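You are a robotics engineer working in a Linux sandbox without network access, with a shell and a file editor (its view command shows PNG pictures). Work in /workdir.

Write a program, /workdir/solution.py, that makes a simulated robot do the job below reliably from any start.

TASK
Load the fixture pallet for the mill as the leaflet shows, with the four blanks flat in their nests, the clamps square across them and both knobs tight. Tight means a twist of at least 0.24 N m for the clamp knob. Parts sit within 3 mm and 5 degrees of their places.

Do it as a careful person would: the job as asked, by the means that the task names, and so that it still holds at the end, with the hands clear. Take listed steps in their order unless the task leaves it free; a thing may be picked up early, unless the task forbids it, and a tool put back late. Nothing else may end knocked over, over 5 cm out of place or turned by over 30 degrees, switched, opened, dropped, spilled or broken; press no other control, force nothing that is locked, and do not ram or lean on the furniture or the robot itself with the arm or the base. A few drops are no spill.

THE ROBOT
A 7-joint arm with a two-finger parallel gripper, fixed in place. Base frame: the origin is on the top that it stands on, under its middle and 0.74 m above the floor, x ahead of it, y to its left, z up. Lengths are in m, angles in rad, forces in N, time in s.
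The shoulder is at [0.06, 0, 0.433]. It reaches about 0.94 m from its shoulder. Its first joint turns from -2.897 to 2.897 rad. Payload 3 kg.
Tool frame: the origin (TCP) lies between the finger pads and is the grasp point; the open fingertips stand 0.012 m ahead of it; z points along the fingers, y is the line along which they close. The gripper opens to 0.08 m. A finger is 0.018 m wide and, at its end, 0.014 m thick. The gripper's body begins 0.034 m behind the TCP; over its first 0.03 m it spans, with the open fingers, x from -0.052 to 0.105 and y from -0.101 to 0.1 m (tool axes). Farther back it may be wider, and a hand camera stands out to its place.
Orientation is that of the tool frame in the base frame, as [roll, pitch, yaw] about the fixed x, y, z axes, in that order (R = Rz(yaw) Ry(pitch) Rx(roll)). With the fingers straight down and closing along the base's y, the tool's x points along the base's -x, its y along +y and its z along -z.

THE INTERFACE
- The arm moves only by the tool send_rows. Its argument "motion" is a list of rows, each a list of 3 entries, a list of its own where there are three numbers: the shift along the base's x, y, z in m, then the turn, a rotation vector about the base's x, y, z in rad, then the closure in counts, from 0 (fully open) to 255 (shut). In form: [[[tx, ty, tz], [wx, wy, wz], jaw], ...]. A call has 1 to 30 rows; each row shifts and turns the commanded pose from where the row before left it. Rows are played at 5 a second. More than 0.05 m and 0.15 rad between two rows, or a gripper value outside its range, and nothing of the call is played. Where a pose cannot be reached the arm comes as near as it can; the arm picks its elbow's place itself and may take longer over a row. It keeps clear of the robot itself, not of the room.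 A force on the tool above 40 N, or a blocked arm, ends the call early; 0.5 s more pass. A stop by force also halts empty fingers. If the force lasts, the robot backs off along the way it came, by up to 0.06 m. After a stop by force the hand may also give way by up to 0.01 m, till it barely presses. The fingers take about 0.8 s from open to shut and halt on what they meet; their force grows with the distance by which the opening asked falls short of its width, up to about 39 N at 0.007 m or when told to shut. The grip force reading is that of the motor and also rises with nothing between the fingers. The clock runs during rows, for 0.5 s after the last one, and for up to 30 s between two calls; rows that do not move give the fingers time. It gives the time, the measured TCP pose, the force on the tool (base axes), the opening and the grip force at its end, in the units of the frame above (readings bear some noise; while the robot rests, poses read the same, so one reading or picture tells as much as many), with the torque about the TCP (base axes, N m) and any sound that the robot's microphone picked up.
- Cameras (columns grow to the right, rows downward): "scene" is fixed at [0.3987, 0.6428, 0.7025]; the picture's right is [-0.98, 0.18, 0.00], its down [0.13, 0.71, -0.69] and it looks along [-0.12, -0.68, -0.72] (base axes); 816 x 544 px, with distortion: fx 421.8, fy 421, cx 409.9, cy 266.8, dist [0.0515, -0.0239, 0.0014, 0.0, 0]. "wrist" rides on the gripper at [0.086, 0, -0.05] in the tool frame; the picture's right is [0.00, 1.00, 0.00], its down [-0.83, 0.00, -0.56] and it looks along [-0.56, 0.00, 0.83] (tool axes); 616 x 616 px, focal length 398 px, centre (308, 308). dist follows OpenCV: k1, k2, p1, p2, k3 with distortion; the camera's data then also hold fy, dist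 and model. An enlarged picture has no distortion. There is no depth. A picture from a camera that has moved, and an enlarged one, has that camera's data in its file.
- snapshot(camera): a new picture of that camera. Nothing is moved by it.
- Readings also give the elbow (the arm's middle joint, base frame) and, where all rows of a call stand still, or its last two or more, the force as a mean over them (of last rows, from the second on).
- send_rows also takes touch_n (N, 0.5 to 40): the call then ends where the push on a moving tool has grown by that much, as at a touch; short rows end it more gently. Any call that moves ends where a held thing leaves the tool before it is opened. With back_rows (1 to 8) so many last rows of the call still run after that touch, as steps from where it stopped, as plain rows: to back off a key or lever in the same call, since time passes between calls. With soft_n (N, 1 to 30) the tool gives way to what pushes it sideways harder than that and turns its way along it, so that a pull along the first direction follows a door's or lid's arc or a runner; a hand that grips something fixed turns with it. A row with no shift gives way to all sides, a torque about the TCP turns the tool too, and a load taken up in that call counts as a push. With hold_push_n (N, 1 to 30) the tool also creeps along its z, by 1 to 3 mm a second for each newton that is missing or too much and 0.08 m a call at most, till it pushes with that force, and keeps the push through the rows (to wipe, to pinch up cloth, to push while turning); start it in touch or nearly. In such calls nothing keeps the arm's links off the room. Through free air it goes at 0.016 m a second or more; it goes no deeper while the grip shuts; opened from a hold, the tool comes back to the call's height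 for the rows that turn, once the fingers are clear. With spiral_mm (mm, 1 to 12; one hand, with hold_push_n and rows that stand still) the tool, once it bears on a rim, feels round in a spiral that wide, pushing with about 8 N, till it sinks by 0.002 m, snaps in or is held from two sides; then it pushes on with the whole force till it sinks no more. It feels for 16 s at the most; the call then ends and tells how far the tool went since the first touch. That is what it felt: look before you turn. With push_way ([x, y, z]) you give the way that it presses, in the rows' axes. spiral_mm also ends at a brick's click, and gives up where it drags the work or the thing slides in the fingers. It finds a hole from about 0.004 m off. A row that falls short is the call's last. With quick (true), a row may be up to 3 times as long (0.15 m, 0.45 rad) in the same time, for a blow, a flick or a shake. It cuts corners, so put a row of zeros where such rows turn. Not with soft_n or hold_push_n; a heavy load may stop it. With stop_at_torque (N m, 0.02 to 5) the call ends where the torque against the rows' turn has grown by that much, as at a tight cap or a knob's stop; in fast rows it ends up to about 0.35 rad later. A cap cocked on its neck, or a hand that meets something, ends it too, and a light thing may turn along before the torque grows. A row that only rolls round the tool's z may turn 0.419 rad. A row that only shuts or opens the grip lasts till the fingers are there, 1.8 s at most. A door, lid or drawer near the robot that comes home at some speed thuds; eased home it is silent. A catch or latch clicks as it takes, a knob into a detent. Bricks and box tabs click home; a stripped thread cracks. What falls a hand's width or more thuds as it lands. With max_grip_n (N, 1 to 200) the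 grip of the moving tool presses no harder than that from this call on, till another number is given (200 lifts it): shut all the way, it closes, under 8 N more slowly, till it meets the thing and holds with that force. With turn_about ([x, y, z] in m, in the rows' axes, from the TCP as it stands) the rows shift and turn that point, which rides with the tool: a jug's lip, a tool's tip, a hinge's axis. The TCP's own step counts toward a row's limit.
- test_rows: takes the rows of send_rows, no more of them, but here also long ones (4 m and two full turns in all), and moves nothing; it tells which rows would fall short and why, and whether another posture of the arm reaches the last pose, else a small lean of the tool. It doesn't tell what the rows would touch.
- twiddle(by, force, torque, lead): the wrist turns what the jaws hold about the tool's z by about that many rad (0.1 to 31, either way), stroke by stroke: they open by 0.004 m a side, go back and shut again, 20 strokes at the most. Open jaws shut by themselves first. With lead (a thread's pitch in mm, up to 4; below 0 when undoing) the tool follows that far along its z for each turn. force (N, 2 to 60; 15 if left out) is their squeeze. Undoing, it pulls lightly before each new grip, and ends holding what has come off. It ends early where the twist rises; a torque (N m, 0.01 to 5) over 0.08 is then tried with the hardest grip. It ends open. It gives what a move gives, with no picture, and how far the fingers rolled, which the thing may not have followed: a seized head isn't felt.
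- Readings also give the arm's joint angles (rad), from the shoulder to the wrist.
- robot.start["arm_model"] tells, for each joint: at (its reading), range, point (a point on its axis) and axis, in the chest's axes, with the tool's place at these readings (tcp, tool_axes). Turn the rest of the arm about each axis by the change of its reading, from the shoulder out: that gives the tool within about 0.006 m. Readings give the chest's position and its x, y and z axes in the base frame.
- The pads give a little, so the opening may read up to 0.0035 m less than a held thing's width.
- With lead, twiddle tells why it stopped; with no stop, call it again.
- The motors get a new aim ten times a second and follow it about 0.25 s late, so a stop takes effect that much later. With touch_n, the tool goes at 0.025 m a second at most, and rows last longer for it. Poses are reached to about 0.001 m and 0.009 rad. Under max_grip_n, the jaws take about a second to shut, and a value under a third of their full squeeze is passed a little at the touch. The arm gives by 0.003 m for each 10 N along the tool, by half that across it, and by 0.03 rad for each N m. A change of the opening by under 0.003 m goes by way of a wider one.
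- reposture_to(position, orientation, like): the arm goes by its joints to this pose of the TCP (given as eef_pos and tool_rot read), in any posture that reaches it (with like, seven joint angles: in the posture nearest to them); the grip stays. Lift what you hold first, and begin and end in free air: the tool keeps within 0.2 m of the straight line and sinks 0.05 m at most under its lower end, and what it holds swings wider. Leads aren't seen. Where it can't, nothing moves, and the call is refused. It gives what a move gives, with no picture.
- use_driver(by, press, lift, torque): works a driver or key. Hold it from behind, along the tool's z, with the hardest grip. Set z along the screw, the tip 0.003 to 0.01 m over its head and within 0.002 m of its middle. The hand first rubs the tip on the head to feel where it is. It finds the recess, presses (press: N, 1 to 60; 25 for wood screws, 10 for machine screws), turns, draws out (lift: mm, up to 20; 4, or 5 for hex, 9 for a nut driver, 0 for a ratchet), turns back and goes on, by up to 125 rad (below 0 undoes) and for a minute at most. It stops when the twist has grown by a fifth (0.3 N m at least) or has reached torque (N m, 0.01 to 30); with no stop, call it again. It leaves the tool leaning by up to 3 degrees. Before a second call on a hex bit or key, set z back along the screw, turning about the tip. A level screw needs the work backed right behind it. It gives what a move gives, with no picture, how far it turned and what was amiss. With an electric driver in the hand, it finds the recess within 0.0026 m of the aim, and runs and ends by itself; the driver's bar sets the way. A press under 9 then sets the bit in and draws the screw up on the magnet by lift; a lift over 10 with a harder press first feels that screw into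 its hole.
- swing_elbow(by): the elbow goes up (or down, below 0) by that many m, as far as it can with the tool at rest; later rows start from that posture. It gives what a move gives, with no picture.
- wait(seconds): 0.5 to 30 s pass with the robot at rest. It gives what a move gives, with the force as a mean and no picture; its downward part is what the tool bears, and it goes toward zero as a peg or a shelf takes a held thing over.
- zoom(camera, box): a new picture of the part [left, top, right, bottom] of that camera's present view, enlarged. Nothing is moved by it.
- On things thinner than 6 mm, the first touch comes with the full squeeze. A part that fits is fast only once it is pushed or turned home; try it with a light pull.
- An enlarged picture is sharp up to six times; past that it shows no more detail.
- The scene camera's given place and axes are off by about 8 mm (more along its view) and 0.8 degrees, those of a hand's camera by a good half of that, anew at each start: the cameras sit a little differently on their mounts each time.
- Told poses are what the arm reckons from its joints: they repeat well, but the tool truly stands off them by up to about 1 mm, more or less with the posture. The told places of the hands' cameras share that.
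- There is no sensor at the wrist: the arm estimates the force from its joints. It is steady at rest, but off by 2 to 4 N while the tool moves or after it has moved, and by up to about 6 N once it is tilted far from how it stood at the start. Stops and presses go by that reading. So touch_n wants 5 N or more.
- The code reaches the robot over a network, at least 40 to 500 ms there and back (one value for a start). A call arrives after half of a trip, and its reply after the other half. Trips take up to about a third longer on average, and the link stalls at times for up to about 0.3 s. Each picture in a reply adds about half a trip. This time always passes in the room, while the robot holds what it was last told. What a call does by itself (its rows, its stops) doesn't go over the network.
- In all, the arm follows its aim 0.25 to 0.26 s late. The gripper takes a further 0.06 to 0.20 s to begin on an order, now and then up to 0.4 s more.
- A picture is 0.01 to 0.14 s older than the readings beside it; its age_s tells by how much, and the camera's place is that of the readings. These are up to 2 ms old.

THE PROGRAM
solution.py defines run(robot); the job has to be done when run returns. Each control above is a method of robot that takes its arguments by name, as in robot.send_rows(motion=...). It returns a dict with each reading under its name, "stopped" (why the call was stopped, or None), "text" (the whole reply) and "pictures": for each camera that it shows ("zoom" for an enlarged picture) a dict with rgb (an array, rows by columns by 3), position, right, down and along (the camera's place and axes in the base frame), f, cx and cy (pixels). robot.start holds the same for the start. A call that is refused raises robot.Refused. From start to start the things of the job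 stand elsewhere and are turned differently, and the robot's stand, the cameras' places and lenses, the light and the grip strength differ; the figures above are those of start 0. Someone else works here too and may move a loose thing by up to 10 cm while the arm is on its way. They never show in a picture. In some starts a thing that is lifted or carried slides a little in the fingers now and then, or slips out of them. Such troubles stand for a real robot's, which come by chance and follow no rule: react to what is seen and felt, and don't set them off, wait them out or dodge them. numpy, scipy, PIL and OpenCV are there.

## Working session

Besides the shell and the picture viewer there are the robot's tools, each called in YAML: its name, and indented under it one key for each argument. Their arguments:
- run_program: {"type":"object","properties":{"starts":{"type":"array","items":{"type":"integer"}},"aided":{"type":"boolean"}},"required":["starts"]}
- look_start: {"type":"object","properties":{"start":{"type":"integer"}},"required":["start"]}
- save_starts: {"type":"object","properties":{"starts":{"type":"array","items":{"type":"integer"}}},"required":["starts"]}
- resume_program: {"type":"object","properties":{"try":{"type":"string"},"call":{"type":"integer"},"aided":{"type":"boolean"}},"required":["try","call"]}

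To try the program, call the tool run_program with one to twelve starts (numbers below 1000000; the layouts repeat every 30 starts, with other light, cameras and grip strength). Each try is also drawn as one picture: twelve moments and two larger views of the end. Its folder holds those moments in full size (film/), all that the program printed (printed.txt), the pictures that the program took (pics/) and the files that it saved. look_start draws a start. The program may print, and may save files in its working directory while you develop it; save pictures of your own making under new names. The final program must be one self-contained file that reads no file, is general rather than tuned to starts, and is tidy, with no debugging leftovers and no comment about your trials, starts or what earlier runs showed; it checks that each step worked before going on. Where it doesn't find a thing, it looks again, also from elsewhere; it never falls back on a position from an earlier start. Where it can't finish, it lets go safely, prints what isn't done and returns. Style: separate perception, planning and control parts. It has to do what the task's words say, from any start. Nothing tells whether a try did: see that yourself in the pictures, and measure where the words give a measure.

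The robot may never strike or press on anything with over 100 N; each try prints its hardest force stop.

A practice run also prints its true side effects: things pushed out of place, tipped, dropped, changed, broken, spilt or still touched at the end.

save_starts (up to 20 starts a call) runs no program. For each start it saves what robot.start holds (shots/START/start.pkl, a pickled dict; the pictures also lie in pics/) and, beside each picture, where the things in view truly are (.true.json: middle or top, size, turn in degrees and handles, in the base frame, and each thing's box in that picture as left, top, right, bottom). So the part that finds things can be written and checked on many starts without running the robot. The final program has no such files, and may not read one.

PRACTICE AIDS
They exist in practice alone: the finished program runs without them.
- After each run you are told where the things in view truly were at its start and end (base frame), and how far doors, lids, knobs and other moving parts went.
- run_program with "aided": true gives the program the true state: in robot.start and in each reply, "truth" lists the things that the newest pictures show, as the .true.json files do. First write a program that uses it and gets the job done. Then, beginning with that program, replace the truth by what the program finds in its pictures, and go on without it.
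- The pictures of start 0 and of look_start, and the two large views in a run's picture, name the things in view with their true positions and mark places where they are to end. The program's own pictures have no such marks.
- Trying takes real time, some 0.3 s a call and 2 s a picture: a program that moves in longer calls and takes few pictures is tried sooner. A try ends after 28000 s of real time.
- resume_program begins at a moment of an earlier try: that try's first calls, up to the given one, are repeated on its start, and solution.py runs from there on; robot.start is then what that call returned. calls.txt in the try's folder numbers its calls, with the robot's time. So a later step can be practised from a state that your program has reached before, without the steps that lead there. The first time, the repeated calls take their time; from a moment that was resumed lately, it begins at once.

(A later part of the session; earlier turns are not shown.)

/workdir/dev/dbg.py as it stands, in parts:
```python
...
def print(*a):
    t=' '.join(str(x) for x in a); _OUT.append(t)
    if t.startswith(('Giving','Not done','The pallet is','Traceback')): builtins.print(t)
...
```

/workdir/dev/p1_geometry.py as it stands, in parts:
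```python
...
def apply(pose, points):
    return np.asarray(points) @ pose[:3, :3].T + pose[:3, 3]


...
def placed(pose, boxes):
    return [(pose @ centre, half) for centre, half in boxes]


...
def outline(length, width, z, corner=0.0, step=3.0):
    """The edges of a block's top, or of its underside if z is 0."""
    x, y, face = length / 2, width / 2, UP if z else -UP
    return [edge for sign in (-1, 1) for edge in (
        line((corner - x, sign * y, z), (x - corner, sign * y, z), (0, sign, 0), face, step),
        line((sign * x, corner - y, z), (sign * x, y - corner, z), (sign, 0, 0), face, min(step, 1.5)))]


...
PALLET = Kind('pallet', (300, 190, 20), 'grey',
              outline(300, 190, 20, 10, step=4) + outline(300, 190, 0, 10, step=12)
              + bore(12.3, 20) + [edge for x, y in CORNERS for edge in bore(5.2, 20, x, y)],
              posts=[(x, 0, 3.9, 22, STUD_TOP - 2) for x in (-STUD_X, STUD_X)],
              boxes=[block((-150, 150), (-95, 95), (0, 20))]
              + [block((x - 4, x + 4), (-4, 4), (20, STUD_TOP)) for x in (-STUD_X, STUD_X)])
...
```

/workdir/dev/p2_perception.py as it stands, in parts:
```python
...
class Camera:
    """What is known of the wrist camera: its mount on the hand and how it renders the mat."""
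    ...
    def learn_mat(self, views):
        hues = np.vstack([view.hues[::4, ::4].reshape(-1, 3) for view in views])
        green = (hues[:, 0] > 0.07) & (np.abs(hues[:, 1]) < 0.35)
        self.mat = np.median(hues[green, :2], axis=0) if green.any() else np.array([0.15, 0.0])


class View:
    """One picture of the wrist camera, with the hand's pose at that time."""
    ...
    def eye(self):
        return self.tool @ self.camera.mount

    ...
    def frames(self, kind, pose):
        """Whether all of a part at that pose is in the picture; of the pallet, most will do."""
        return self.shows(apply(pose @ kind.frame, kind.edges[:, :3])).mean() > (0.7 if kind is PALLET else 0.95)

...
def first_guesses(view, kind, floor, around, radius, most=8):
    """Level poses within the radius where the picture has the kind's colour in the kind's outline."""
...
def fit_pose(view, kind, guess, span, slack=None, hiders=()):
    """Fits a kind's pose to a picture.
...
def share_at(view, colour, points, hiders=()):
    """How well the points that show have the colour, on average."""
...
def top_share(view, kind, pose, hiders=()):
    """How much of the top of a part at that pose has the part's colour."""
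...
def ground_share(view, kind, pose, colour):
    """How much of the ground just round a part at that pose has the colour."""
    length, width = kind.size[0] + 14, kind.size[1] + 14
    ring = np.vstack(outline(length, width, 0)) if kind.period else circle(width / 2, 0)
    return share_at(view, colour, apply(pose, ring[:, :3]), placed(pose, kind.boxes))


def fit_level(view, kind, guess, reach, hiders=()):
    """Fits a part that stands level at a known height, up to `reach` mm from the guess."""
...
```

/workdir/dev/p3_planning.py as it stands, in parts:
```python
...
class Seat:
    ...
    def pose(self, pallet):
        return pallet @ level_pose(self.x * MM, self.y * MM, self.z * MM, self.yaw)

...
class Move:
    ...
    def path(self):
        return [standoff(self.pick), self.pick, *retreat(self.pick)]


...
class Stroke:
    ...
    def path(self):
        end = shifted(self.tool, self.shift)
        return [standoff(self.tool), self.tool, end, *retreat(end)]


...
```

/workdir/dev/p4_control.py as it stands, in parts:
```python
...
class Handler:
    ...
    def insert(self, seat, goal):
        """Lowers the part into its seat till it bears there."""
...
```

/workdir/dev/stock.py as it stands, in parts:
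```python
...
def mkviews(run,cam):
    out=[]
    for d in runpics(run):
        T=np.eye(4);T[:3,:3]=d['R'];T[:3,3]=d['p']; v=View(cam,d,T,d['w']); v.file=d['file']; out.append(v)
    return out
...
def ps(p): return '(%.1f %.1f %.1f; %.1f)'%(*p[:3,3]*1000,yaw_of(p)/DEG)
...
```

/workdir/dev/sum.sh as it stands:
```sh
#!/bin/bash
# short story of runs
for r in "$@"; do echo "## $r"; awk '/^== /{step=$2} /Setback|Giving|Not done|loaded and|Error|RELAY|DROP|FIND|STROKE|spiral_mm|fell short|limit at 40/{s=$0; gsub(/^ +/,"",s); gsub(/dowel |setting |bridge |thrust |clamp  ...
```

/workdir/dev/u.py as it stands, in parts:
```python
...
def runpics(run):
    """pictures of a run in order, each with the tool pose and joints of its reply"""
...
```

run_program:
  starts: [30,31,32,33,34,35]

```text
start 30: the program ran to its end; ended at 53 s after 20 calls; force stops 0; side effects: none; picture: runs/028_start30/film.png
truly, at the start (base frame, m): nest bar middle [0.418, 0.021, 0.009], turned -45.0 degrees; nest bar middle [0.475, -0.134, 0.009], turned 139.0 degrees; bar blank middle [0.758, 0.452, 0.018], turned -155.0 degrees; bar blank middle [0.785, 0.394, 0.018], turned -155.0 degrees; bar blank middle [0.812, 0.336, 0.018], turned -155.0 degrees; bar blank middle [0.839, 0.278, 0.018], turned -155.0 degrees; dowel pin middle [0.542, 0.341, 0.019], turned -161.0 degrees; dowel pin middle [0.504, 0.328, 0.019], turned -161.0 degrees; dowel pin middle [0.467, 0.315, 0.019], turned -161.0 degrees; dowel pin middle [0.429, 0.301, 0.019], turned -161.0 degrees; setting post middle [0.401, 0.231, 0.019], turned -112.0 degrees; bridge clamp middle [0.24, 0.152, 0.007], turned -144.0 degrees; thrust collar middle [0.429, 0.17, 0.005], turned -150.0 degrees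; bridge clamp middle [0.277, -0.068, 0.007], turned -112.0 degrees; thrust collar middle [0.357, 0.164, 0.005], turned -143.0 degrees; clamp knob middle [0.32, 0.024, 0.011], turned -163.0 degrees
truly, at the end (base frame, m): nest bar middle [0.418, 0.021, 0.009], turned -45.0 degrees; nest bar middle [0.475, -0.134, 0.009], turned 139.0 degrees; bar blank middle [0.758, 0.452, 0.018], turned -155.0 degrees; bar blank middle [0.785, 0.394, 0.018], turned -155.0 degrees; bar blank middle [0.812, 0.336, 0.018], turned -155.0 degrees; bar blank middle [0.839, 0.278, 0.018], turned -155.0 degrees; dowel pin middle [0.542, 0.341, 0.019], turned -161.0 degrees; dowel pin middle [0.504, 0.328, 0.019], turned -161.0 degrees; dowel pin middle [0.467, 0.315, 0.019], turned -161.0 degrees; dowel pin middle [0.429, 0.301, 0.019], turned -161.0 degrees; setting post middle [0.401, 0.231, 0.019], turned -112.0 degrees; bridge clamp middle [0.24, 0.152, 0.007], turned -144.0 degrees; thrust collar middle [0.429, 0.17, 0.005], turned -150.0 degrees; bridge clamp middle [0.277, -0.068, 0.007], turned -112.0 degrees; thrust collar middle [0.357, 0.164, 0.005], turned -143.0 degrees; clamp knob middle [0.32, 0.024, 0.011], turned -163.0 degrees
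Giving up: the pallet was not found.
Not done: 4 x dowel pin, 2 x nest bar, 1 x setting post, 4 x blank, 2 x bridge clamp, 2 x thrust collar, 2 x clamp knob.

start 31: the program ran to its end; ended at 1629 s after 941 calls; force stops 0; side effects: bridge clamp on the floor; picture: runs/028_start31/film.png
truly, at the start (base frame, m): nest bar middle [0.375, 0.034, 0.009], turned -40.0 degrees; nest bar middle [0.388, -0.056, 0.009], turned 135.0 degrees; bar blank middle [0.655, 0.487, 0.018], turned -138.0 degrees; bar blank middle [0.698, 0.44, 0.018], turned -138.0 degrees; bar blank middle [0.741, 0.393, 0.018], turned -138.0 degrees; bar blank middle [0.784, 0.346, 0.018], turned -138.0 degrees; dowel pin middle [0.559, 0.37, 0.019], turned -117.0 degrees; dowel pin middle [0.541, 0.334, 0.019], turned -117.0 degrees; dowel pin middle [0.522, 0.298, 0.019], turned -117.0 degrees; dowel pin middle [0.504, 0.263, 0.019], turned -117.0 degrees; setting post middle [0.436, 0.248, 0.019], turned -161.0 degrees; bridge clamp middle [0.186, 0.051, 0.007], turned -105.0 degrees; thrust collar middle [0.375, 0.182, 0.005], turned -139.0 degrees; bridge clamp middle [0.233, -0.017, 0.007], turned -139.0 degrees; thrust collar middle [0.429, 0.187, 0.005], turned -153.0 degrees; clamp knob middle [0.342, -0.116, 0.011], turned -173.0 degrees
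truly, at the end (base frame, m): nest bar middle [0.521, 0.186, 0.029], turned 45.0 degrees; nest bar middle [0.624, 0.083, 0.029], turned -135.0 degrees; bar blank middle [0.503, 0.066, 0.038], turned 135.0 degrees; bar blank middle [0.544, 0.106, 0.038], turned 135.0 degrees; bar blank middle [0.601, 0.162, 0.038], turned 135.0 degrees; bar blank middle [0.642, 0.204, 0.038], turned 135.0 degrees; dowel pin middle [0.613, 0.278, 0.02], turned -124.0 degrees; setting post middle [0.572, 0.134, 0.031], turned -176.0 degrees; bridge clamp middle [0.621, 0.183, 0.051], turned -135.0 degrees; thrust collar middle [0.375, 0.182, 0.005], turned -139.0 degrees; thrust collar middle [0.429, 0.187, 0.005], turned -153.0 degrees; clamp knob middle [0.355, -0.199, 0.011], turned -129.0 degrees; dowel stand middle [0.531, 0.316, 0.007], turned -118.0 degrees
Giving up: no loose bridge clamp was found.
Not done: 1 x bridge clamp, 2 x thrust collar, 2 x clamp knob.

start 32: the program ran to its end; ended at 54 s after 20 calls; force stops 0; side effects: none; picture: runs/028_start32/film.png
truly, at the start (base frame, m): nest bar middle [0.284, -0.322, 0.009], turned -87.0 degrees; nest bar middle [0.227, -0.381, 0.009], turned 87.0 degrees; bar blank middle [0.787, -0.232, 0.018], turned 179.0 degrees; bar blank middle [0.786, -0.296, 0.018], turned 179.0 degrees; bar blank middle [0.784, -0.359, 0.018], turned 179.0 degrees; bar blank middle [0.783, -0.423, 0.018], turned 179.0 degrees; dowel pin middle [0.632, -0.168, 0.019], turned 142.0 degrees; dowel pin middle [0.6, -0.143, 0.019], turned 142.0 degrees; dowel pin middle [0.569, -0.119, 0.019], turned 142.0 degrees; dowel pin middle [0.537, -0.094, 0.019], turned 142.0 degrees; setting post middle [0.479, -0.179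, 0.019], turned 164.0 degrees; bridge clamp middle [0.273, -0.11, 0.007], turned 177.0 degrees; thrust collar middle [0.449, -0.125, 0.005], turned -168.0 degrees; bridge clamp middle [0.123, -0.244, 0.007], turned -161.0 degrees; thrust collar middle [0.387, -0.125, 0.005], turned 161.0 degrees; clamp knob middle [0.148, -0.435, 0.011], turned -178.0 degrees
truly, at the end (base frame, m): nest bar middle [0.284, -0.322, 0.009], turned -87.0 degrees; nest bar middle [0.227, -0.381, 0.009], turned 87.0 degrees; bar blank middle [0.787, -0.232, 0.018], turned 179.0 degrees; bar blank middle [0.786, -0.296, 0.018], turned 179.0 degrees; bar blank middle [0.784, -0.359, 0.018], turned 179.0 degrees; bar blank middle [0.783, -0.423, 0.018], turned 179.0 degrees; dowel pin middle [0.632, -0.168, 0.019], turned 142.0 degrees; dowel pin middle [0.6, -0.143, 0.019], turned 142.0 degrees; dowel pin middle [0.569, -0.119, 0.019], turned 142.0 degrees; dowel pin middle [0.537, -0.094, 0.019], turned 142.0 degrees; setting post middle [0.479, -0.179, 0.019], turned 164.0 degrees; bridge clamp middle [0.273, -0.11, 0.007], turned 177.0 degrees; thrust collar middle [0.449, -0.125, 0.005], turned -168.0 degrees; bridge clamp middle [0.123, -0.244, 0.007], turned -161.0 degrees; thrust collar middle [0.387, -0.125, 0.005], turned 161.0 degrees; clamp knob middle [0.148, -0.435, 0.011], turned -178.0 degrees
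Giving up: the pallet was not found.
Not done: 4 x dowel pin, 2 x nest bar, 1 x setting post, 4 x blank, 2 x bridge clamp, 2 x thrust collar, 2 x clamp knob.

start 33: the program ran to its end; ended at 2260 s after 1107 calls; force stops 1, the hardest at 40 N; side effects: none; picture: runs/028_start33/film.png
truly, at the start (base frame, m): nest bar middle [0.414, -0.008, 0.009], turned -49.0 degrees; nest bar middle [0.401, -0.083, 0.009], turned 138.0 degrees; bar blank middle [0.703, 0.448, 0.018], turned -138.0 degrees; bar blank middle [0.745, 0.401, 0.018], turned -138.0 degrees; bar blank middle [0.788, 0.354, 0.018], turned -138.0 degrees; bar blank middle [0.831, 0.306, 0.018], turned -138.0 degrees; dowel pin middle [0.554, 0.323, 0.019], turned -164.0 degrees; dowel pin middle [0.515, 0.311, 0.019], turned -164.0 degrees; dowel pin middle [0.477, 0.3, 0.019], turned -164.0 degrees; dowel pin middle [0.438, 0.289, 0.019], turned -164.0 degrees; setting post middle [0.437, 0.204, 0.019], turned -116.0 degrees; bridge clamp middle [0.223, 0.128, 0.007], turned -114.0 degrees; thrust collar middle [0.37, 0.186, 0.005], turned -122.0 degrees; bridge clamp middle [0.194, 0.003, 0.007], turned -147.0 degrees; thrust collar middle [0.344, 0.242, 0.005], turned -113.0 degrees; clamp knob middle [0.268, -0.101, 0.011], turned -159.0 degrees
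truly, at the end (base frame, m): nest bar middle [0.521, 0.186, 0.029], turned 45.0 degrees; nest bar middle [0.623, 0.083, 0.029], turned -135.0 degrees; bar blank middle [0.501, 0.066, 0.038], turned 135.0 degrees; bar blank middle [0.543, 0.107, 0.038], turned 135.0 degrees; bar blank middle [0.6, 0.163, 0.038], turned 135.0 degrees; bar blank middle [0.641, 0.204, 0.038], turned 134.0 degrees; dowel pin middle [0.613, 0.277, 0.02], turned -169.0 degrees; dowel pin middle [0.428, 0.095, 0.02], turned -170.0 degrees; dowel pin middle [0.716, 0.174, 0.02], turned 36.0 degrees; dowel pin middle [0.531, -0.008, 0.02], turned 133.0 degrees; setting post middle [0.572, 0.135, 0.031], turned -132.0 degrees; bridge clamp middle [0.621, 0.184, 0.051], turned -135.0 degrees; thrust collar middle [0.524, 0.086, 0.063], turned -140.0 degrees; bridge clamp middle [0.523, 0.086, 0.051], turned -136.0 degrees; thrust collar middle [0.621, 0.184, 0.063], turned -144.0 degrees; clamp knob middle [0.523, 0.086, 0.079], turned -70.0 degrees
The pallet is loaded and both knobs are tight.

start 34: the program ran to its end; ended at 1461 s after 487 calls; force stops 0; side effects: none; picture: runs/028_start34/film.png
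truly, at the start (base frame, m): nest bar middle [0.421, -0.006, 0.009], turned -41.0 degrees; nest bar middle [0.387, -0.062, 0.009], turned 138.0 degrees; bar blank middle [0.71, 0.414, 0.018], turned -140.0 degrees; bar blank middle [0.751, 0.365, 0.018], turned -140.0 degrees; bar blank middle [0.792, 0.317, 0.018], turned -140.0 degrees; bar blank middle [0.834, 0.268, 0.018], turned -140.0 degrees; dowel pin middle [0.527, 0.371, 0.019], turned -122.0 degrees; dowel pin middle [0.506, 0.337, 0.019], turned -122.0 degrees; dowel pin middle [0.484, 0.303, 0.019], turned -122.0 degrees; dowel pin middle [0.463, 0.27, 0.019], turned -122.0 degrees; setting post middle [0.417, 0.245, 0.019], turned -149.0 degrees; bridge clamp middle [0.195, -0.009, 0.007], turned -131.0 degrees; thrust collar middle [0.4, 0.198, 0.005], turned -118.0 degrees; bridge clamp middle [0.274, -0.062, 0.007], turned -117.0 degrees; thrust collar middle [0.333, 0.198, 0.005], turned -127.0 degrees; clamp knob middle [0.336, -0.107, 0.011], turned -161.0 degrees
truly, at the end (base frame, m): nest bar middle [0.521, 0.186, 0.029], turned 45.0 degrees; nest bar middle [0.623, 0.082, 0.029], turned -135.0 degrees; bar blank middle [0.503, 0.065, 0.038], turned 135.0 degrees; bar blank middle [0.543, 0.107, 0.038], turned 135.0 degrees; bar blank middle [0.6, 0.162, 0.038], turned 135.0 degrees; bar blank middle [0.642, 0.202, 0.038], turned 135.0 degrees; dowel pin middle [0.614, 0.277, 0.02], turned -135.0 degrees; dowel pin middle [0.429, 0.094, 0.02], turned -148.0 degrees; dowel pin middle [0.531, -0.009, 0.02], turned -170.0 degrees; dowel pin middle [0.716, 0.174, 0.02], turned -136.0 degrees; setting post middle [0.573, 0.134, 0.031], turned -164.0 degrees; bridge clamp middle [0.523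, 0.085, 0.051], turned -136.0 degrees; thrust collar middle [0.524, 0.086, 0.063], turned -107.0 degrees; bridge clamp middle [0.622, 0.182, 0.051], turned -135.0 degrees; thrust collar middle [0.622, 0.183, 0.063], turned -142.0 degrees; clamp knob middle [0.523, 0.085, 0.079], turned -91.0 degrees
The pallet is loaded and both knobs are tight.

start 35: the program ran to its end; ended at 1177 s after 430 calls; force stops 0; side effects: none; picture: runs/028_start35/film.png
truly, at the start (base frame, m): nest bar middle [0.441, -0.022, 0.009], turned -51.0 degrees; nest bar middle [0.377, -0.04, 0.009], turned 135.0 degrees; bar blank middle [0.66, 0.467, 0.018], turned -133.0 degrees; bar blank middle [0.707, 0.424, 0.018], turned -133.0 degrees; bar blank middle [0.754, 0.38, 0.018], turned -133.0 degrees; bar blank middle [0.801, 0.337, 0.018], turned -133.0 degrees; dowel pin middle [0.482, 0.335, 0.019], turned -135.0 degrees; dowel pin middle [0.454, 0.306, 0.019], turned -135.0 degrees; dowel pin middle [0.425, 0.278, 0.019], turned -135.0 degrees; dowel pin middle [0.397, 0.25, 0.019], turned -135.0 degrees; setting post middle [0.493, 0.256, 0.019], turned -131.0 degrees; bridge clamp middle [0.223, -0.047, 0.007], turned -145.0 degrees; thrust collar middle [0.418, 0.172, 0.005], turned -154.0 degrees; bridge clamp middle [0.25, -0.105, 0.007], turned -124.0 degrees; thrust collar middle [0.343, 0.218, 0.005], turned -168.0 degrees; clamp knob middle [0.354, -0.098, 0.011], turned -138.0 degrees
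truly, at the end (base frame, m): nest bar middle [0.521, 0.185, 0.029], turned 45.0 degrees; nest bar middle [0.624, 0.083, 0.029], turned -135.0 degrees; bar blank middle [0.503, 0.065, 0.038], turned 135.0 degrees; bar blank middle [0.544, 0.106, 0.038], turned 135.0 degrees; bar blank middle [0.601, 0.162, 0.038], turned 135.0 degrees; bar blank middle [0.642, 0.204, 0.038], turned 135.0 degrees; dowel pin middle [0.614, 0.277, 0.02], turned -147.0 degrees; dowel pin middle [0.716, 0.175, 0.02], turned -169.0 degrees; dowel pin middle [0.532, -0.009, 0.02], turned 167.0 degrees; dowel pin middle [0.43, 0.094, 0.02], turned -149.0 degrees; setting post middle [0.573, 0.134, 0.031], turned -146.0 degrees; bridge clamp middle [0.622, 0.184, 0.051], turned -135.0 degrees; thrust collar middle [0.525, 0.085, 0.063], turned -124.0 degrees; bridge clamp middle [0.524, 0.086, 0.051], turned -135.0 degrees; thrust collar middle [0.622, 0.184, 0.063], turned 177.0 degrees; clamp knob middle [0.524, 0.085, 0.079], turned -61.0 degrees
The pallet is loaded and both knobs are tight.
```

```bash
cd /workdir; ls runs/028_start30/pics | head -20; dev/sum.sh runs/028_start31 runs/028_start33 runs/028_start34 runs/028_start35 | cut -c1-150 | awk '!/FIND/ || n++<30' | head -90; grep -c leant runs/028_*/dbg.txt; cat dev/mont.py | head -20
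```

```text
000_scene.json
000_scene.png
000_wrist.json
000_wrist.png
005_wrist.json
005_wrist.png
008_wrist.json
008_wrist.png
012_wrist.json
012_wrist.png
016_wrist.json
016_wrist.png
021_wrist.json
021_wrist.png
024_wrist.json
024_wrist.png
## runs/028_start31
[7] [196] t361 send_rows {'hold_push_n': 12, 'spiral_mm': 3, 'push_way': [0, 0, -1]} [475.3  93.5  45.5] w37.6 ['the tool went since t
[11] pick (231.7 -17.2 -0.4; 41.6 lean 0.0) clamp turn 47 tilt 28 open 34 RELAY
[11] Setback: the clamp is not in the fingers.
[11] FIND 0 (349,-257) r160 clamp(327,-117,7 l0)0.03 clamp(343,-136,7 l0)0.02
[11] FIND 1 (177,-104) r160 clamp(187,44,21 l0)0.52 clamp(181,10,21 l0)0.13
[11] FIND 2 (187,44) r15 clamp#0(192,48,26 l0)0.39  
[11] FIND 3 (302,-482) r160 clamp#0(170,-542,12 l0)0.03 clamp#0(193,-450,12 l0)0.02
[11] FIND 4 (521,-410) r160 clamp#0(459,-569,12 l0)0.05 clamp(626,-410,7 l0)0.02
[11] FIND 5 (567,-185) r160    
[11] FIND 6 (395,-32) r160 clamp#0(448,121,56 l0)0.05 clamp(513,-2,27 l0)0.05
[11] FIND 7 (260,-688) r160 clamp#0(319,-548,12 l0)0.03 clamp(180,-634,7 l0)0.02
[11] FIND 8 (641,71) r160 clamp(621,184,51 l0)0.04 clamp(590,218,27 l0)0.04
[11] FIND 9 (438,174) r160 clamp(482,124,27 l0)0.04 clamp(538,72,27 l0)0.03
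[11] FIND 10 (210,161) r160 clamp(188,56,21 l0)0.57  
[11] FIND 11 (188,56) r15 clamp(189,52,21 l0)0.23  
[11] STROKE clamp (185.7 51.7 -0.4; 75.1 lean 0.0) shift [51.96 30.    0.  ] press 0.003
[11] FIND 12 (238,82) r160 clamp(228,82,7 l0)0.91 clamp(246,112,7 l0)0.27
[11] FIND 13 (216,-147) r160 clamp#0(132,-86,12 l0)0.04 clamp(340,-143,7 l0)0.03
[11] FIND 14 (425,-51) r160 clamp(544,9,51 l0)0.04 clamp(441,106,51 l0)0.03
[11] FIND 15 (447,178) r160 clamp#0(586,212,32 l0)0.05 clamp(551,60,27 l0)0.03
[11] FIND 16 (259,311) r160 clamp(392,198,7 l0)0.03 clamp(369,211,7 l0)0.02
[11] FIND 17 (197,-356) r160 clamp(213,-485,7 l0)0.03 clamp(32,-297,7 l0)0.01
[11] FIND 18 (422,-318) r160 clamp(373,-202,29 l0)0.02 clamp(345,-188,7 l0)0.02
[11] FIND 19 (676,41) r160 clamp(620,182,51 l0)0.04 clamp(609,68,51 l0)0.03
[11] FIND 20 (637,266) r160 clamp(586,218,27 l0)0.05 clamp(621,182,51 l0)0.04
[11] FIND 21 (492,441) r160 clamp#0(583,466,24 l0)0.04 clamp#0(527,357,12 l0)0.04
[11] FIND 22 (278,520) r160 clamp#0(417,591,12 l0)0.02 clamp#0(435,613,12 l0)0.01
[11] pick (228.2 82.4 -0.4; 59.3 lean 0.0) clamp turn 29 tilt 40 open 34 RELAY
[12] FIND 23 (572,134) r160 clamp(619,182,65 l0)0.26 clamp(588,153,65 l0)0.13
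[12] FIND 24 (619,182) r15 clamp(620,184,65 l0)0.27 clamp(609,193,27 l0)0.04
[12] FIND 25 (349,76) r160 clamp#0(489,115,32 l0)0.07 clamp(438,107,51 l0)0.05
[12] FIND 26 (511,-87) r160 clamp#0(554,53,32 l0)0.09 clamp(548,8,51 l0)0.05
[12] FIND 27 (794,193) r160 clamp(643,209,65 l0)0.05 clamp(635,169,27 l0)0.02
[12] FIND 28 (632,356) r160 clamp(646,209,65 l0)0.11 clamp#0(620,192,70 l0)0.07
[12] FIND 29 (410,298) r160 clamp(531,199,51 l0)0.05 clamp#0(508,169,56 l0)0.03
[12] Giving up: no loose clamp was found.
[12] Not done: 1 x clamp, 2 x collar, 2 x nob.
## runs/028_start33
[1] Setback: the pin is not in the fingers.
[2] Setback: the pin is not in the fingers.
[2] pick (495.6 265.2 0.3; 50.2 lean 0.0) pin#0 turn 19 tilt 0 open 13 RELAY
[2] pick (353.8 -275.9 0.3; -45.0 lean 0.0) pin#0 turn -2 tilt 0 open 20 RELAY
[2] pick (273.5 -340.7 0.3; -60.0 lean 0.0) pin#0 turn -2 tilt 0 open 20 RELAY
[2] pick (353.3 -271.5 0.3; -45.0 lean 0.0) pin#0 turn -2 tilt 0 open 20 RELAY
[2] pick (268.1 -346.2 0.3; -60.0 lean 0.0) pin#0 turn -1 tilt 0 open 20 RELAY
[2] pick (329.1 -297.0 0.3; -45.0 lean 0.0) pin#0 turn 3 tilt 0 open 20 RELAY
[2] pick (244.3 -356.5 0.3; -60.0 lean 0.0) pin#0 turn 3 tilt 0 open 20 RELAY
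[2] pick (348.0 -286.1 0.3; -45.0 lean 0.0) pin#0 turn -0 tilt 0 open 20 RELAY
[2] pick (293.4 -336.5 0.3; -60.0 lean 0.0) pin#0 turn -5 tilt 0 open 20 RELAY
[2] pick (358.1 -291.6 0.3; -75.0 lean 0.0) pin#0 turn -31 tilt 0 open 20 RELAY
[2] pick (293.6 -327.2 0.3; -60.0 lean 0.0) pin#0 turn -6 tilt 0 open 20 RELAY
[2] pick (353.8 -271.9 0.3; -45.0 lean 0.0) pin#0 turn -2 tilt 0 open 20 RELAY
[2] pick (299.1 -320.7 0.3; -60.0 lean 0.0) pin#0 turn -7 tilt 0 open 20 RELAY
[2] pick (238.7 -360.8 0.3; -60.0 lean 0.0) pin#0 turn 4 tilt 0 open 20 RELAY
[2] pick (307.9 -320.4 0.3; -45.0 lean 0.0) pin#0 turn 7 tilt 0 open 20 RELAY
[2] pick (244.0 -362.4 0.3; -60.0 lean 0.0) pin#0 turn 3 tilt 0 open 20 RELAY
[2] pick (313.6 -326.3 0.3; -45.0 lean 0.0) pin#0 turn 7 tilt 0 open 20 RELAY
[2] pick (249.8 -366.4 0.3; -60.0 lean 0.0) pin#0 turn 3 tilt 0 open 20 RELAY
[2] Setback: the pin is not where it was.
[2] pick (252.1 -365.0 0.3; -60.3 lean 0.0) pin#0 turn 2 tilt 0 open 20 RELAY
[2] pick (313.8 -320.5 0.3; -45.0 lean 0.0) pin#0 turn 7 tilt 0 open 20 RELAY
[2] pick (248.9 -361.4 0.3; -60.0 lean 0.0) pin#0 turn 2 tilt 0 open 20 RELAY
[2] pick (313.9 -316.9 0.3; -45.0 lean 0.0) pin#0 turn 6 tilt 0 open 20 RELAY
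[2] pick (249.5 -356.0 0.3; -60.0 lean 0.0) pin#0 turn 2 tilt 0 open 20 RELAY
[2] pick (313.6 -310.9 0.3; -45.0 lean 0.0) pin#0 turn 6 tilt 0 open 20 RELAY
[2] pick (263.2 -366.7 0.3; -60.0 lean 0.0) pin#0 turn 1 tilt 0 open 20 RELAY
[2] pick (317.4 -305.9 0.3; -45.0 lean 0.0) pin#0 turn 5 tilt 0 open 20 RELAY
[2] pick (278.7 -370.6 0.3; 105.0 lean 0.0) pin#0 turn 164 tilt 52 open 20 RELAY
[2] Setback: the pin is not in the fingers.
[2] pick (280.3 -326.2 0.3; -94.5 lean 0.0) pin#0 turn -38 tilt 52 open 20 RELAY
[11] STROKE clamp (223.1 127.1 0.3; 66.5 lean 0.0) shift [51.96 30.    0.  ] press 0.003
[11] [923] t1606 send_rows {'touch_n': 18} [241.8 138.8  29.2] w0.0 ['stopped in row 8: the force on the tool passed its limit at 40 N 
[11] STROKE clamp (227.4 132.8 0.3; 66.6 lean 0.0) shift [51.96 30.    0.  ] press 0.003
[12] pick (194.6 3.4 0.3; 33.4 lean 0.0) clamp turn 26 tilt 28 open 34 RELAY
[16] The pallet is loaded and both knobs are tight.
## runs/028_start34
[3] Setback: the pin is not in the fingers.
[7] Setback: the blank is not in the fingers.
[12] STROKE clamp (195.6 -8.3 -0.1; 49.0 lean 0.0) shift [60.  0.  0.] press 0.003
[12] pick (242.2 -9.2 -0.1; 48.4 lean 0.0) clamp turn 51 tilt 15 open 34 RELAY
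[16] The pallet is loaded and both knobs are tight.
## runs/028_start35
[4] Setback: the bar is not where it was.
[11] pick (223.4 -47.3 -0.0; 35.5 lean 0.0) clamp turn 52 tilt 28 open 34 RELAY
[12] pick (251.0 -105.9 -0.0; 55.9 lean 0.0) clamp turn 85 tilt 28 open 34 RELAY
[16] The pallet is loaded and both knobs are tight.
runs/028_start30/dbg.txt:0
runs/028_start31/dbg.txt:0
runs/028_start32/dbg.txt:0
runs/028_start33/dbg.txt:0
runs/028_start34/dbg.txt:0
runs/028_start35/dbg.txt:0
import sys
from PIL import Image
out,cols,w=sys.argv[1],int(sys.argv[2]),int(sys.argv[3]); fs=sys.argv[4:]
ims=[Image.open(f).convert('RGB') for f in fs]
ims=[im.resize((w,int(im.height*w/im.width)),Image.LANCZOS) for im in ims]
h=max(i.height for i in ims)
W=Image.new('RGB',(w*cols,h*((len(ims)+cols-1)//cols)))
for k,im in enumerate(ims): W.paste(im,((k%cols)*w,(k//cols)*h))
W.save(out)
```

```bash
cd /workdir; cat dev/stock.py; python3 dev/mont.py /tmp/m.png 4 380 runs/028_start30/pics/0{05,08,12,16}_wrist.png runs/028_start32/pics/0{05,08,12,16}_wrist.png; ls runs/028_start32/pics/*.png
```

```text
import sys,time; sys.path.insert(0,'/workdir/dev')
from u import *
exec(''.join(open(f'/workdir/dev/{f}').read() for f in ('p1_geometry.py','p2_perception.py','p3_planning.py','p4_control.py','p5_job.py')))
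def mkviews(run,cam):
    out=[]
    for d in runpics(run):
        T=np.eye(4);T[:3,:3]=d['R'];T[:3,3]=d['p']; v=View(cam,d,T,d['w']); v.file=d['file']; out.append(v)
    return out
if __name__=='__main__':
  for run in sys.argv[1:]:
    cam=Camera(); V=mkviews(run,cam); cam.learn_mat(V[:3])
    if os.path.exists(run+'/fits.pkl'): cam.mount=pickle.load(open(run+'/fits.pkl','rb'))[-1]['mount']
    print(run,len(V))
    for kind in STOCK:
        for floor,ground in ((TRAY_FLOOR,'yellow'),(0,'mat'))[kind is not BLANK:]:
            t=time.time(); print(' ',kind.name,ground,' | '.join(' '.join('(%.0f,%.0f)%.0f,%.0f,%.0f'%(*f.pose[:2,3]*1000,f.support*100,top_share(v,kind,f.pose)*100,ground_share(v,kind,f.pose,ground)*100) for f in find_parts(v,kind,floor,v.eye[:2,3],0.45,ground)) for v in V[:4]+V[9:10]))
def kkey(k): return k.name if k.upright is k else k.name+'#%d'%k.upright.toppled.index(k)
KINDS={kkey(k):k for k in list(globals().values()) if isinstance(k,Kind)}
def state(run,k):
    st=pickle.load(open(run+'/states.pkl','rb'))[k]; b=Bench()
    b.pallet=st['pallet']; b.leaflet=st['leaflet']; b.things=[Thing(KINDS[n],p,f) for n,p,f in st['things']]
    cam=Camera(); cam.mount=st['mount']; cam.mat=st['mat']
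    return b,cam
def ps(p): return '(%.1f %.1f %.1f; %.1f)'%(*p[:3,3]*1000,yaw_of(p)/DEG)
def drawbox(img,v,box,col=(255,0,255)):
    c,h=box; P=np.array(list(product(*[(-x,x) for x in h])))
    for i in range(8):
        for j in range(i):
            if bin(i^j).count('1')==1:
                pts=apply(c,np.linspace(P[i],P[j],60)); ok=apply(inverse(v.eye),pts)[:,2]>0.02
                for u,w in v.project(pts[ok]): 
                    if abs(u)<3000 and abs(w)<3000: cv2.circle(img,(int(u),int(w)),1,col,-1)
runs/028_start32/pics/000_scene.png
runs/028_start32/pics/000_wrist.png
runs/028_start32/pics/005_wrist.png
runs/028_start32/pics/008_wrist.png
runs/028_start32/pics/012_wrist.png
runs/028_start32/pics/016_wrist.png
runs/028_start32/pics/021_wrist.png
runs/028_start32/pics/024_wrist.png
```

View /tmp/m.png

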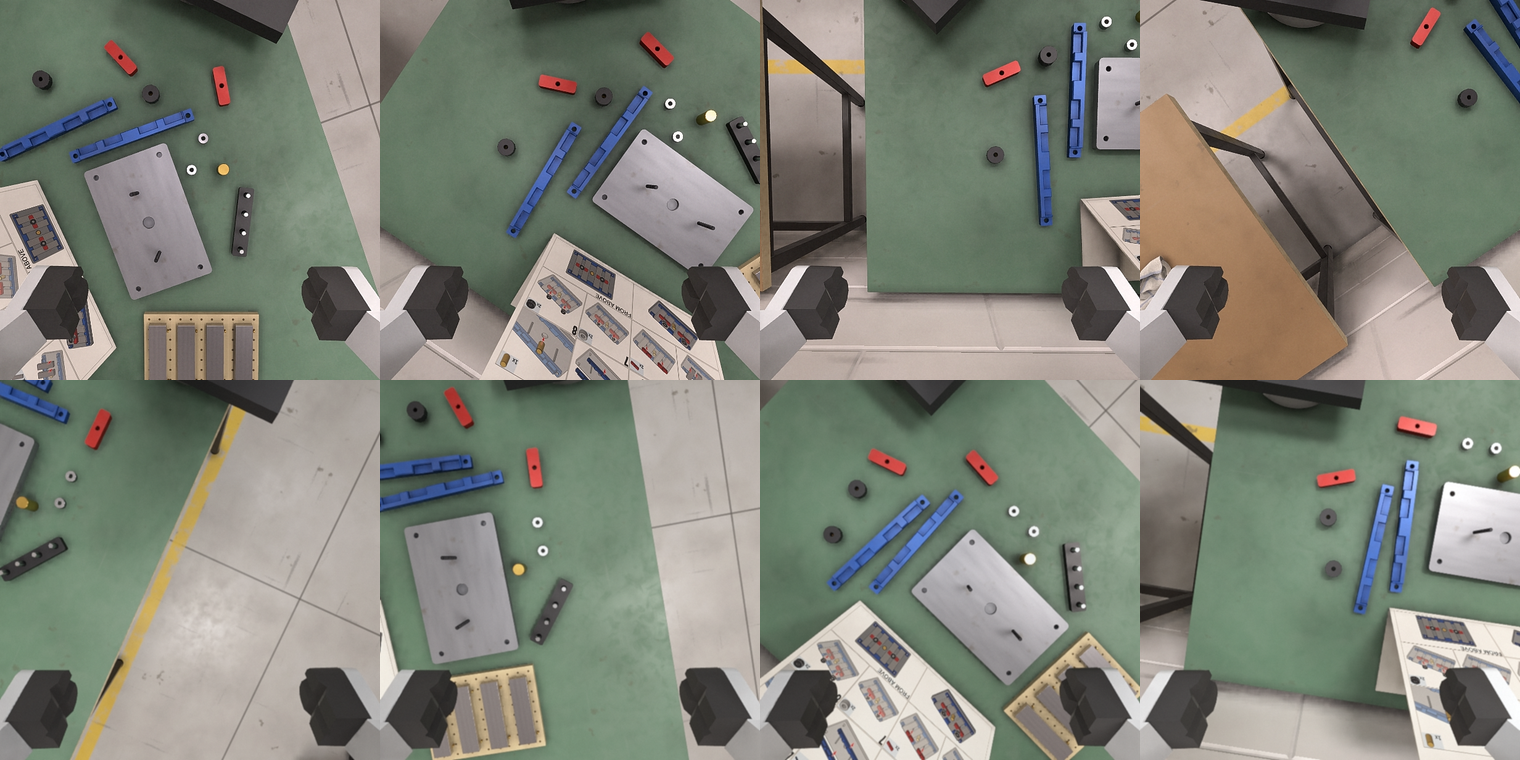

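```bash
cd /workdir/dev; cat > /tmp/t.py <<'E'
import sys; sys.path.insert(0,'/workdir/dev')
from stock import *
for run in sys.argv[1:]:
    cam=Camera(); V=mkviews('/workdir/runs/'+run,cam)[:4]; V=[v for v in V if '000' not in v.file][:3]; cam.learn_mat(V[:3]); print(run,cam.mat)
    for v in V:
        for g in first_guesses(v,PALLET,0,v.eye[:2,3],0.4)[:2]:
            f=fit_level(v,PALLET,g,10)
            if f.support>0.1: print('  ',v.file[-13:-4],ps(g),ps(f.pose),'s%.2f top %.2f gr %.2f'%(f.support,top_share(v,PALLET,f.pose),ground_share(v,PALLET,f.pose,'mat')),v.frames(PALLET,f.pose),'grain %.4f'%v.grain)
E
python3 /tmp/t.py 028_start3{0,1,2,3,4,5}
```

```text
028_start30 [0.134  0.0139]
   005_wrist (569.4 137.2 0.0; 45.0) (573.3 137.0 0.0; 44.6) s0.56 top 1.00 gr 0.47 True grain 0.0057
   008_wrist (567.6 141.6 0.0; 45.0) (572.5 140.4 0.0; 44.5) s0.67 top 1.00 gr 0.69 True grain 0.0058
   008_wrist (757.6 -73.4 0.0; 48.0) (761.4 -76.4 0.0; 48.7) s0.39 top 0.94 gr 1.00 True grain 0.0058
   012_wrist (111.5 -446.0 0.0; 135.0) (110.4 -445.2 0.0; 135.0) s0.18 top 1.00 gr 0.49 True grain 0.0056
028_start31 [0.1682 0.1077]
   004_wrist (569.6 127.3 0.0; 42.0) (571.4 126.9 0.0; 44.0) s0.98 top 1.00 gr 1.00 True grain 0.0050
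   008_wrist (572.7 127.3 0.0; 45.0) (573.4 129.5 0.0; 43.8) s0.97 top 1.00 gr 0.73 True grain 0.0046
   008_wrist (677.7 -62.7 0.0; 42.0) (681.9 -61.0 0.0; 42.6) s0.44 top 0.93 gr 1.00 True grain 0.0046
   012_wrist (600.7 -71.2 0.0; 135.0) (597.2 -63.5 0.0; 135.3) s0.25 top 0.79 gr 0.56 True grain 0.0047
028_start32 [ 0.157  -0.0075]
   008_wrist (502.6 -317.7 0.0; 0.0) (500.0 -317.0 0.0; 1.0) s0.41 top 1.00 gr 0.65 True grain 0.0038
   012_wrist (501.0 -311.5 0.0; 0.0) (503.9 -314.2 0.0; 1.1) s0.17 top 1.00 gr 0.32 True grain 0.0049
   012_wrist (556.0 -591.5 0.0; 0.0) (551.8 -595.4 -0.0; -2.3) s0.15 top 0.93 gr 0.58 True grain 0.0049
028_start33 [0.1403 0.0762]
   005_wrist (579.7 136.5 0.0; 45.0) (580.7 134.0 -0.0; 45.0) s0.59 top 1.00 gr 1.00 True grain 0.0051
   008_wrist (572.3 121.7 0.0; 45.0) (573.7 121.4 -0.0; 45.5) s0.66 top 1.00 gr 0.97 True grain 0.0051
   008_wrist (812.3 -283.3 0.0; 81.0) (814.3 -281.8 -0.0; 81.5) s0.26 top 0.92 gr 0.19 False grain 0.0051
   012_wrist (726.1 -181.7 0.0; 135.0) (737.7 -178.8 0.0; 136.1) s0.39 top 0.88 gr 1.00 False grain 0.0053
   012_wrist (116.1 -451.7 0.0; 135.0) (106.5 -458.3 0.0; 136.9) s0.15 top 1.00 gr 0.41 True grain 0.0053
028_start34 [0.1143 0.0539]
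   005_wrist (574.6 131.8 0.0; 45.0) (576.1 131.8 0.0; 45.6) s0.95 top 1.00 gr 1.00 True grain 0.0044
   008_wrist (567.9 131.5 0.0; 45.0) (571.6 130.2 0.0; 45.4) s0.94 top 1.00 gr 0.77 True grain 0.0045
   008_wrist (697.9 -118.5 0.0; 42.0) (702.9 -116.4 0.0; 41.3) s0.38 top 0.94 gr 1.00 True grain 0.0045
028_start35 [ 0.147  -0.1386]
   005_wrist (568.8 133.0 0.0; 45.0) (569.4 132.2 -0.0; 45.1) s0.58 top 1.00 gr 1.00 True grain 0.0060
   008_wrist (572.1 127.2 0.0; 45.0) (571.3 126.1 -0.0; 44.9) s0.70 top 1.00 gr 0.92 True grain 0.0061
   008_wrist (772.1 -77.8 0.0; 42.0) (768.4 -71.9 -0.0; 43.8) s0.35 top 0.96 gr 0.98 True grain 0.0061
   012_wrist (100.9 -456.1 0.0; 135.0) (105.0 -451.9 0.0; 134.8) s0.20 top 1.00 gr 0.43 True grain 0.0060
```

```bash
cd /workdir/dev; cat > /tmp/t.py <<'E'
import sys,glob; sys.path.insert(0,'/workdir/dev')
from stock import *
def gshare(view,pose,m):
    ring=np.vstack(outline(300+2*m,190+2*m,0))
    return share_at(view,'mat',apply(pose,ring[:,:3]),placed(pose,PALLET.boxes))
for run in sorted(glob.glob('/workdir/runs/01[28]_*')+glob.glob('/workdir/runs/02[78]_*')):
    cam=Camera(); 
    V=[]
    for d in runpics(run)[:4]:
        T=np.eye(4);T[:3,:3]=d['R'];T[:3,3]=d['p']; v=View(cam,d,T,d['w']); v.file=d['file']; V.append(v)
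    V=[v for v in V if '000' not in v.file][:3]; cam.learn_mat(V[:3]); out=[]
    for v in V:
        for g in first_guesses(v,PALLET,0,v.eye[:2,3],0.4)[:3]:
            f=fit_pose(v,PALLET,g,(10,10,0,0,0,3),(12,12,10,1,1,3))
            f=fit_pose(v,PALLET,f.pose,(3,3,12,0,0,0.5),(12,12,10,1,1,3))
            if f.support>0.25 and v.frames(PALLET,f.pose): out.append((f.support,'(%.0f,%.0f,%.0f) s%.2f t%.2f g%.2f %.2f'%(*f.pose[:3,3]*1000,f.support,top_share(v,PALLET,f.pose),gshare(v,f.pose,7),gshare(v,f.pose,14))))
    print(run[-11:],' | '.join(x[1] for x in sorted(out,reverse=True)[:3]))
E
grep -n "def runpics" -A16 u.py; time python3 /tmp/t.py
```

```text
18:def runpics(run):
19-    """pictures of a run in order, each with the tool pose and joints of its reply"""
20-    log=pickle.load(open(f'{run}/log.pkl','rb')); fs=sorted(glob.glob(f'{run}/pics/*.png'),key=lambda f:int(os.path.basename(f).split('_')[0])); fs=[f for f in fs if '/000_' not in f]
21-    out=[];k=len(fs)-sum(len(e['pictures']) for e in log if e['tag']!='start');last=None
22-    for e in log[0:]:
23-        if 'eef_pos' in e: last=e
24-        if e['tag']=='start': continue
25-        for c,p in e['pictures'].items():
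26-            d=dict(p); d['file']=fs[k]; k+=1; d['rgb']=np.array(Image.open(d['file']).convert('RGB'))
27-            d['p']=np.array(last['eef_pos']); d['R']=Rot.from_euler('xyz',last['tool_rot']).as_matrix(); d['q']=np.array(last['joint angles']); d['own']='eef_pos' in e; d['w']=last['grip_width']
28-            out.append(d)
29-    return out
/012_start0 (571,135,0) s1.00 t1.00 g1.00 1.00 | (572,136,2) s0.74 t1.00 g0.86 0.94 | (758,-77,2) s0.42 t0.89 g1.00 0.54
/012_start1 (578,130,3) s1.00 t1.00 g1.00 1.00 | (576,127,2) s0.76 t1.00 g0.89 0.94 | (688,-62,1) s0.43 t0.93 g1.00 0.54
/012_start3 (566,131,4) s0.94 t1.00 g1.00 1.00 | (567,133,5) s0.73 t1.00 g0.74 0.87 | (749,-76,-10) s0.39 t0.91 g1.00 0.53
/012_start4 (579,137,-2) s0.98 t1.00 g1.00 1.00 | (578,132,-1) s0.73 t1.00 g0.86 0.89 | (711,-115,-5) s0.40 t0.92 g1.00 0.53
/012_start5 (574,140,2) s0.95 t1.00 g1.00 1.00 | (577,137,6) s0.71 t1.00 g0.88 0.86 | (782,-73,-5) s0.38 t0.94 g1.00 0.55
/012_start6 (574,130,5) s0.97 t1.00 g1.00 1.00 | (571,128,2) s0.75 t1.00 g0.81 0.91 | (764,-62,2) s0.41 t0.96 g1.00 0.56
018_start11 (572,127,2) s1.00 t1.00 g1.00 1.00 | (568,129,1) s0.77 t1.00 g0.84 0.93 | (745,-70,-13) s0.26 t0.95 g0.97 0.52
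018_start12 (575,129,-0) s1.00 t1.00 g1.00 1.00 | (570,129,-4) s0.87 t1.00 g0.90 0.93 | (808,-54,-5) s0.39 t0.93 g1.00 0.61
018_start13 (577,136,1) s0.99 t1.00 g1.00 1.00 | (576,133,2) s0.74 t1.00 g0.87 0.90 | (662,-194,-7) s0.56 t0.96 g1.00 0.92
018_start14 (573,128,3) s0.98 t1.00 g1.00 1.00 | (567,129,1) s0.76 t1.00 g0.80 0.93 | (716,-101,2) s0.38 t0.94 g1.00 0.53
018_start15 (582,134,-7) s0.98 t1.00 g1.00 1.00 | (581,127,-7) s0.75 t1.00 g0.92 0.96 | (789,-47,-12) s0.40 t0.94 g0.95 0.54
018_start16 (572,136,-12) s0.99 t1.00 g1.00 1.00 | (572,137,-9) s0.78 t1.00 g0.90 0.97 | (735,-105,-16) s0.43 t0.88 g1.00 0.51
/027_start7 (575,136,-6) s0.98 t1.00 g1.00 1.00 | (574,134,-5) s0.76 t1.00 g0.86 0.93 | (787,-30,-9) s0.38 t0.91 g0.99 0.58
/027_start8 (579,126,-9) s1.00 t1.00 g1.00 1.00 | (576,123,-13) s0.79 t1.00 g0.85 0.93 | (736,-49,-14) s0.41 t0.94 g0.92 0.52
028_start30 (568,136,10) s0.98 t1.00 g1.00 1.00 | (572,138,12) s0.75 t1.00 g0.80 0.91 | (759,-76,2) s0.40 t0.93 g1.00 0.53
028_start31 (571,127,4) s0.97 t1.00 g1.00 1.00 | (573,128,3) s0.73 t1.00 g0.81 0.92 | (683,-61,-0) s0.45 t0.93 g1.00 0.54
028_start32 (503,-312,16) s0.97 t1.00 g0.89 0.99 | (498,-312,16) s0.95 t1.00 g1.00 1.00
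028_start33 (581,133,-9) s0.98 t1.00 g1.00 1.00 | (577,128,-10) s0.77 t1.00 g0.91 0.95
028_start34 (576,132,3) s0.93 t1.00 g1.00 1.00 | (571,129,3) s0.72 t1.00 g0.84 0.90 | (703,-117,-5) s0.39 t0.93 g1.00 0.53
028_start35 (573,133,-11) s0.99 t1.00 g1.00 1.00 | (574,133,-11) s0.77 t1.00 g0.87 0.94 | (768,-72,-2) s0.36 t0.97 g0.99 0.50
real	1m54.917s
user	1m47.717s
sys	0m6.824s
```

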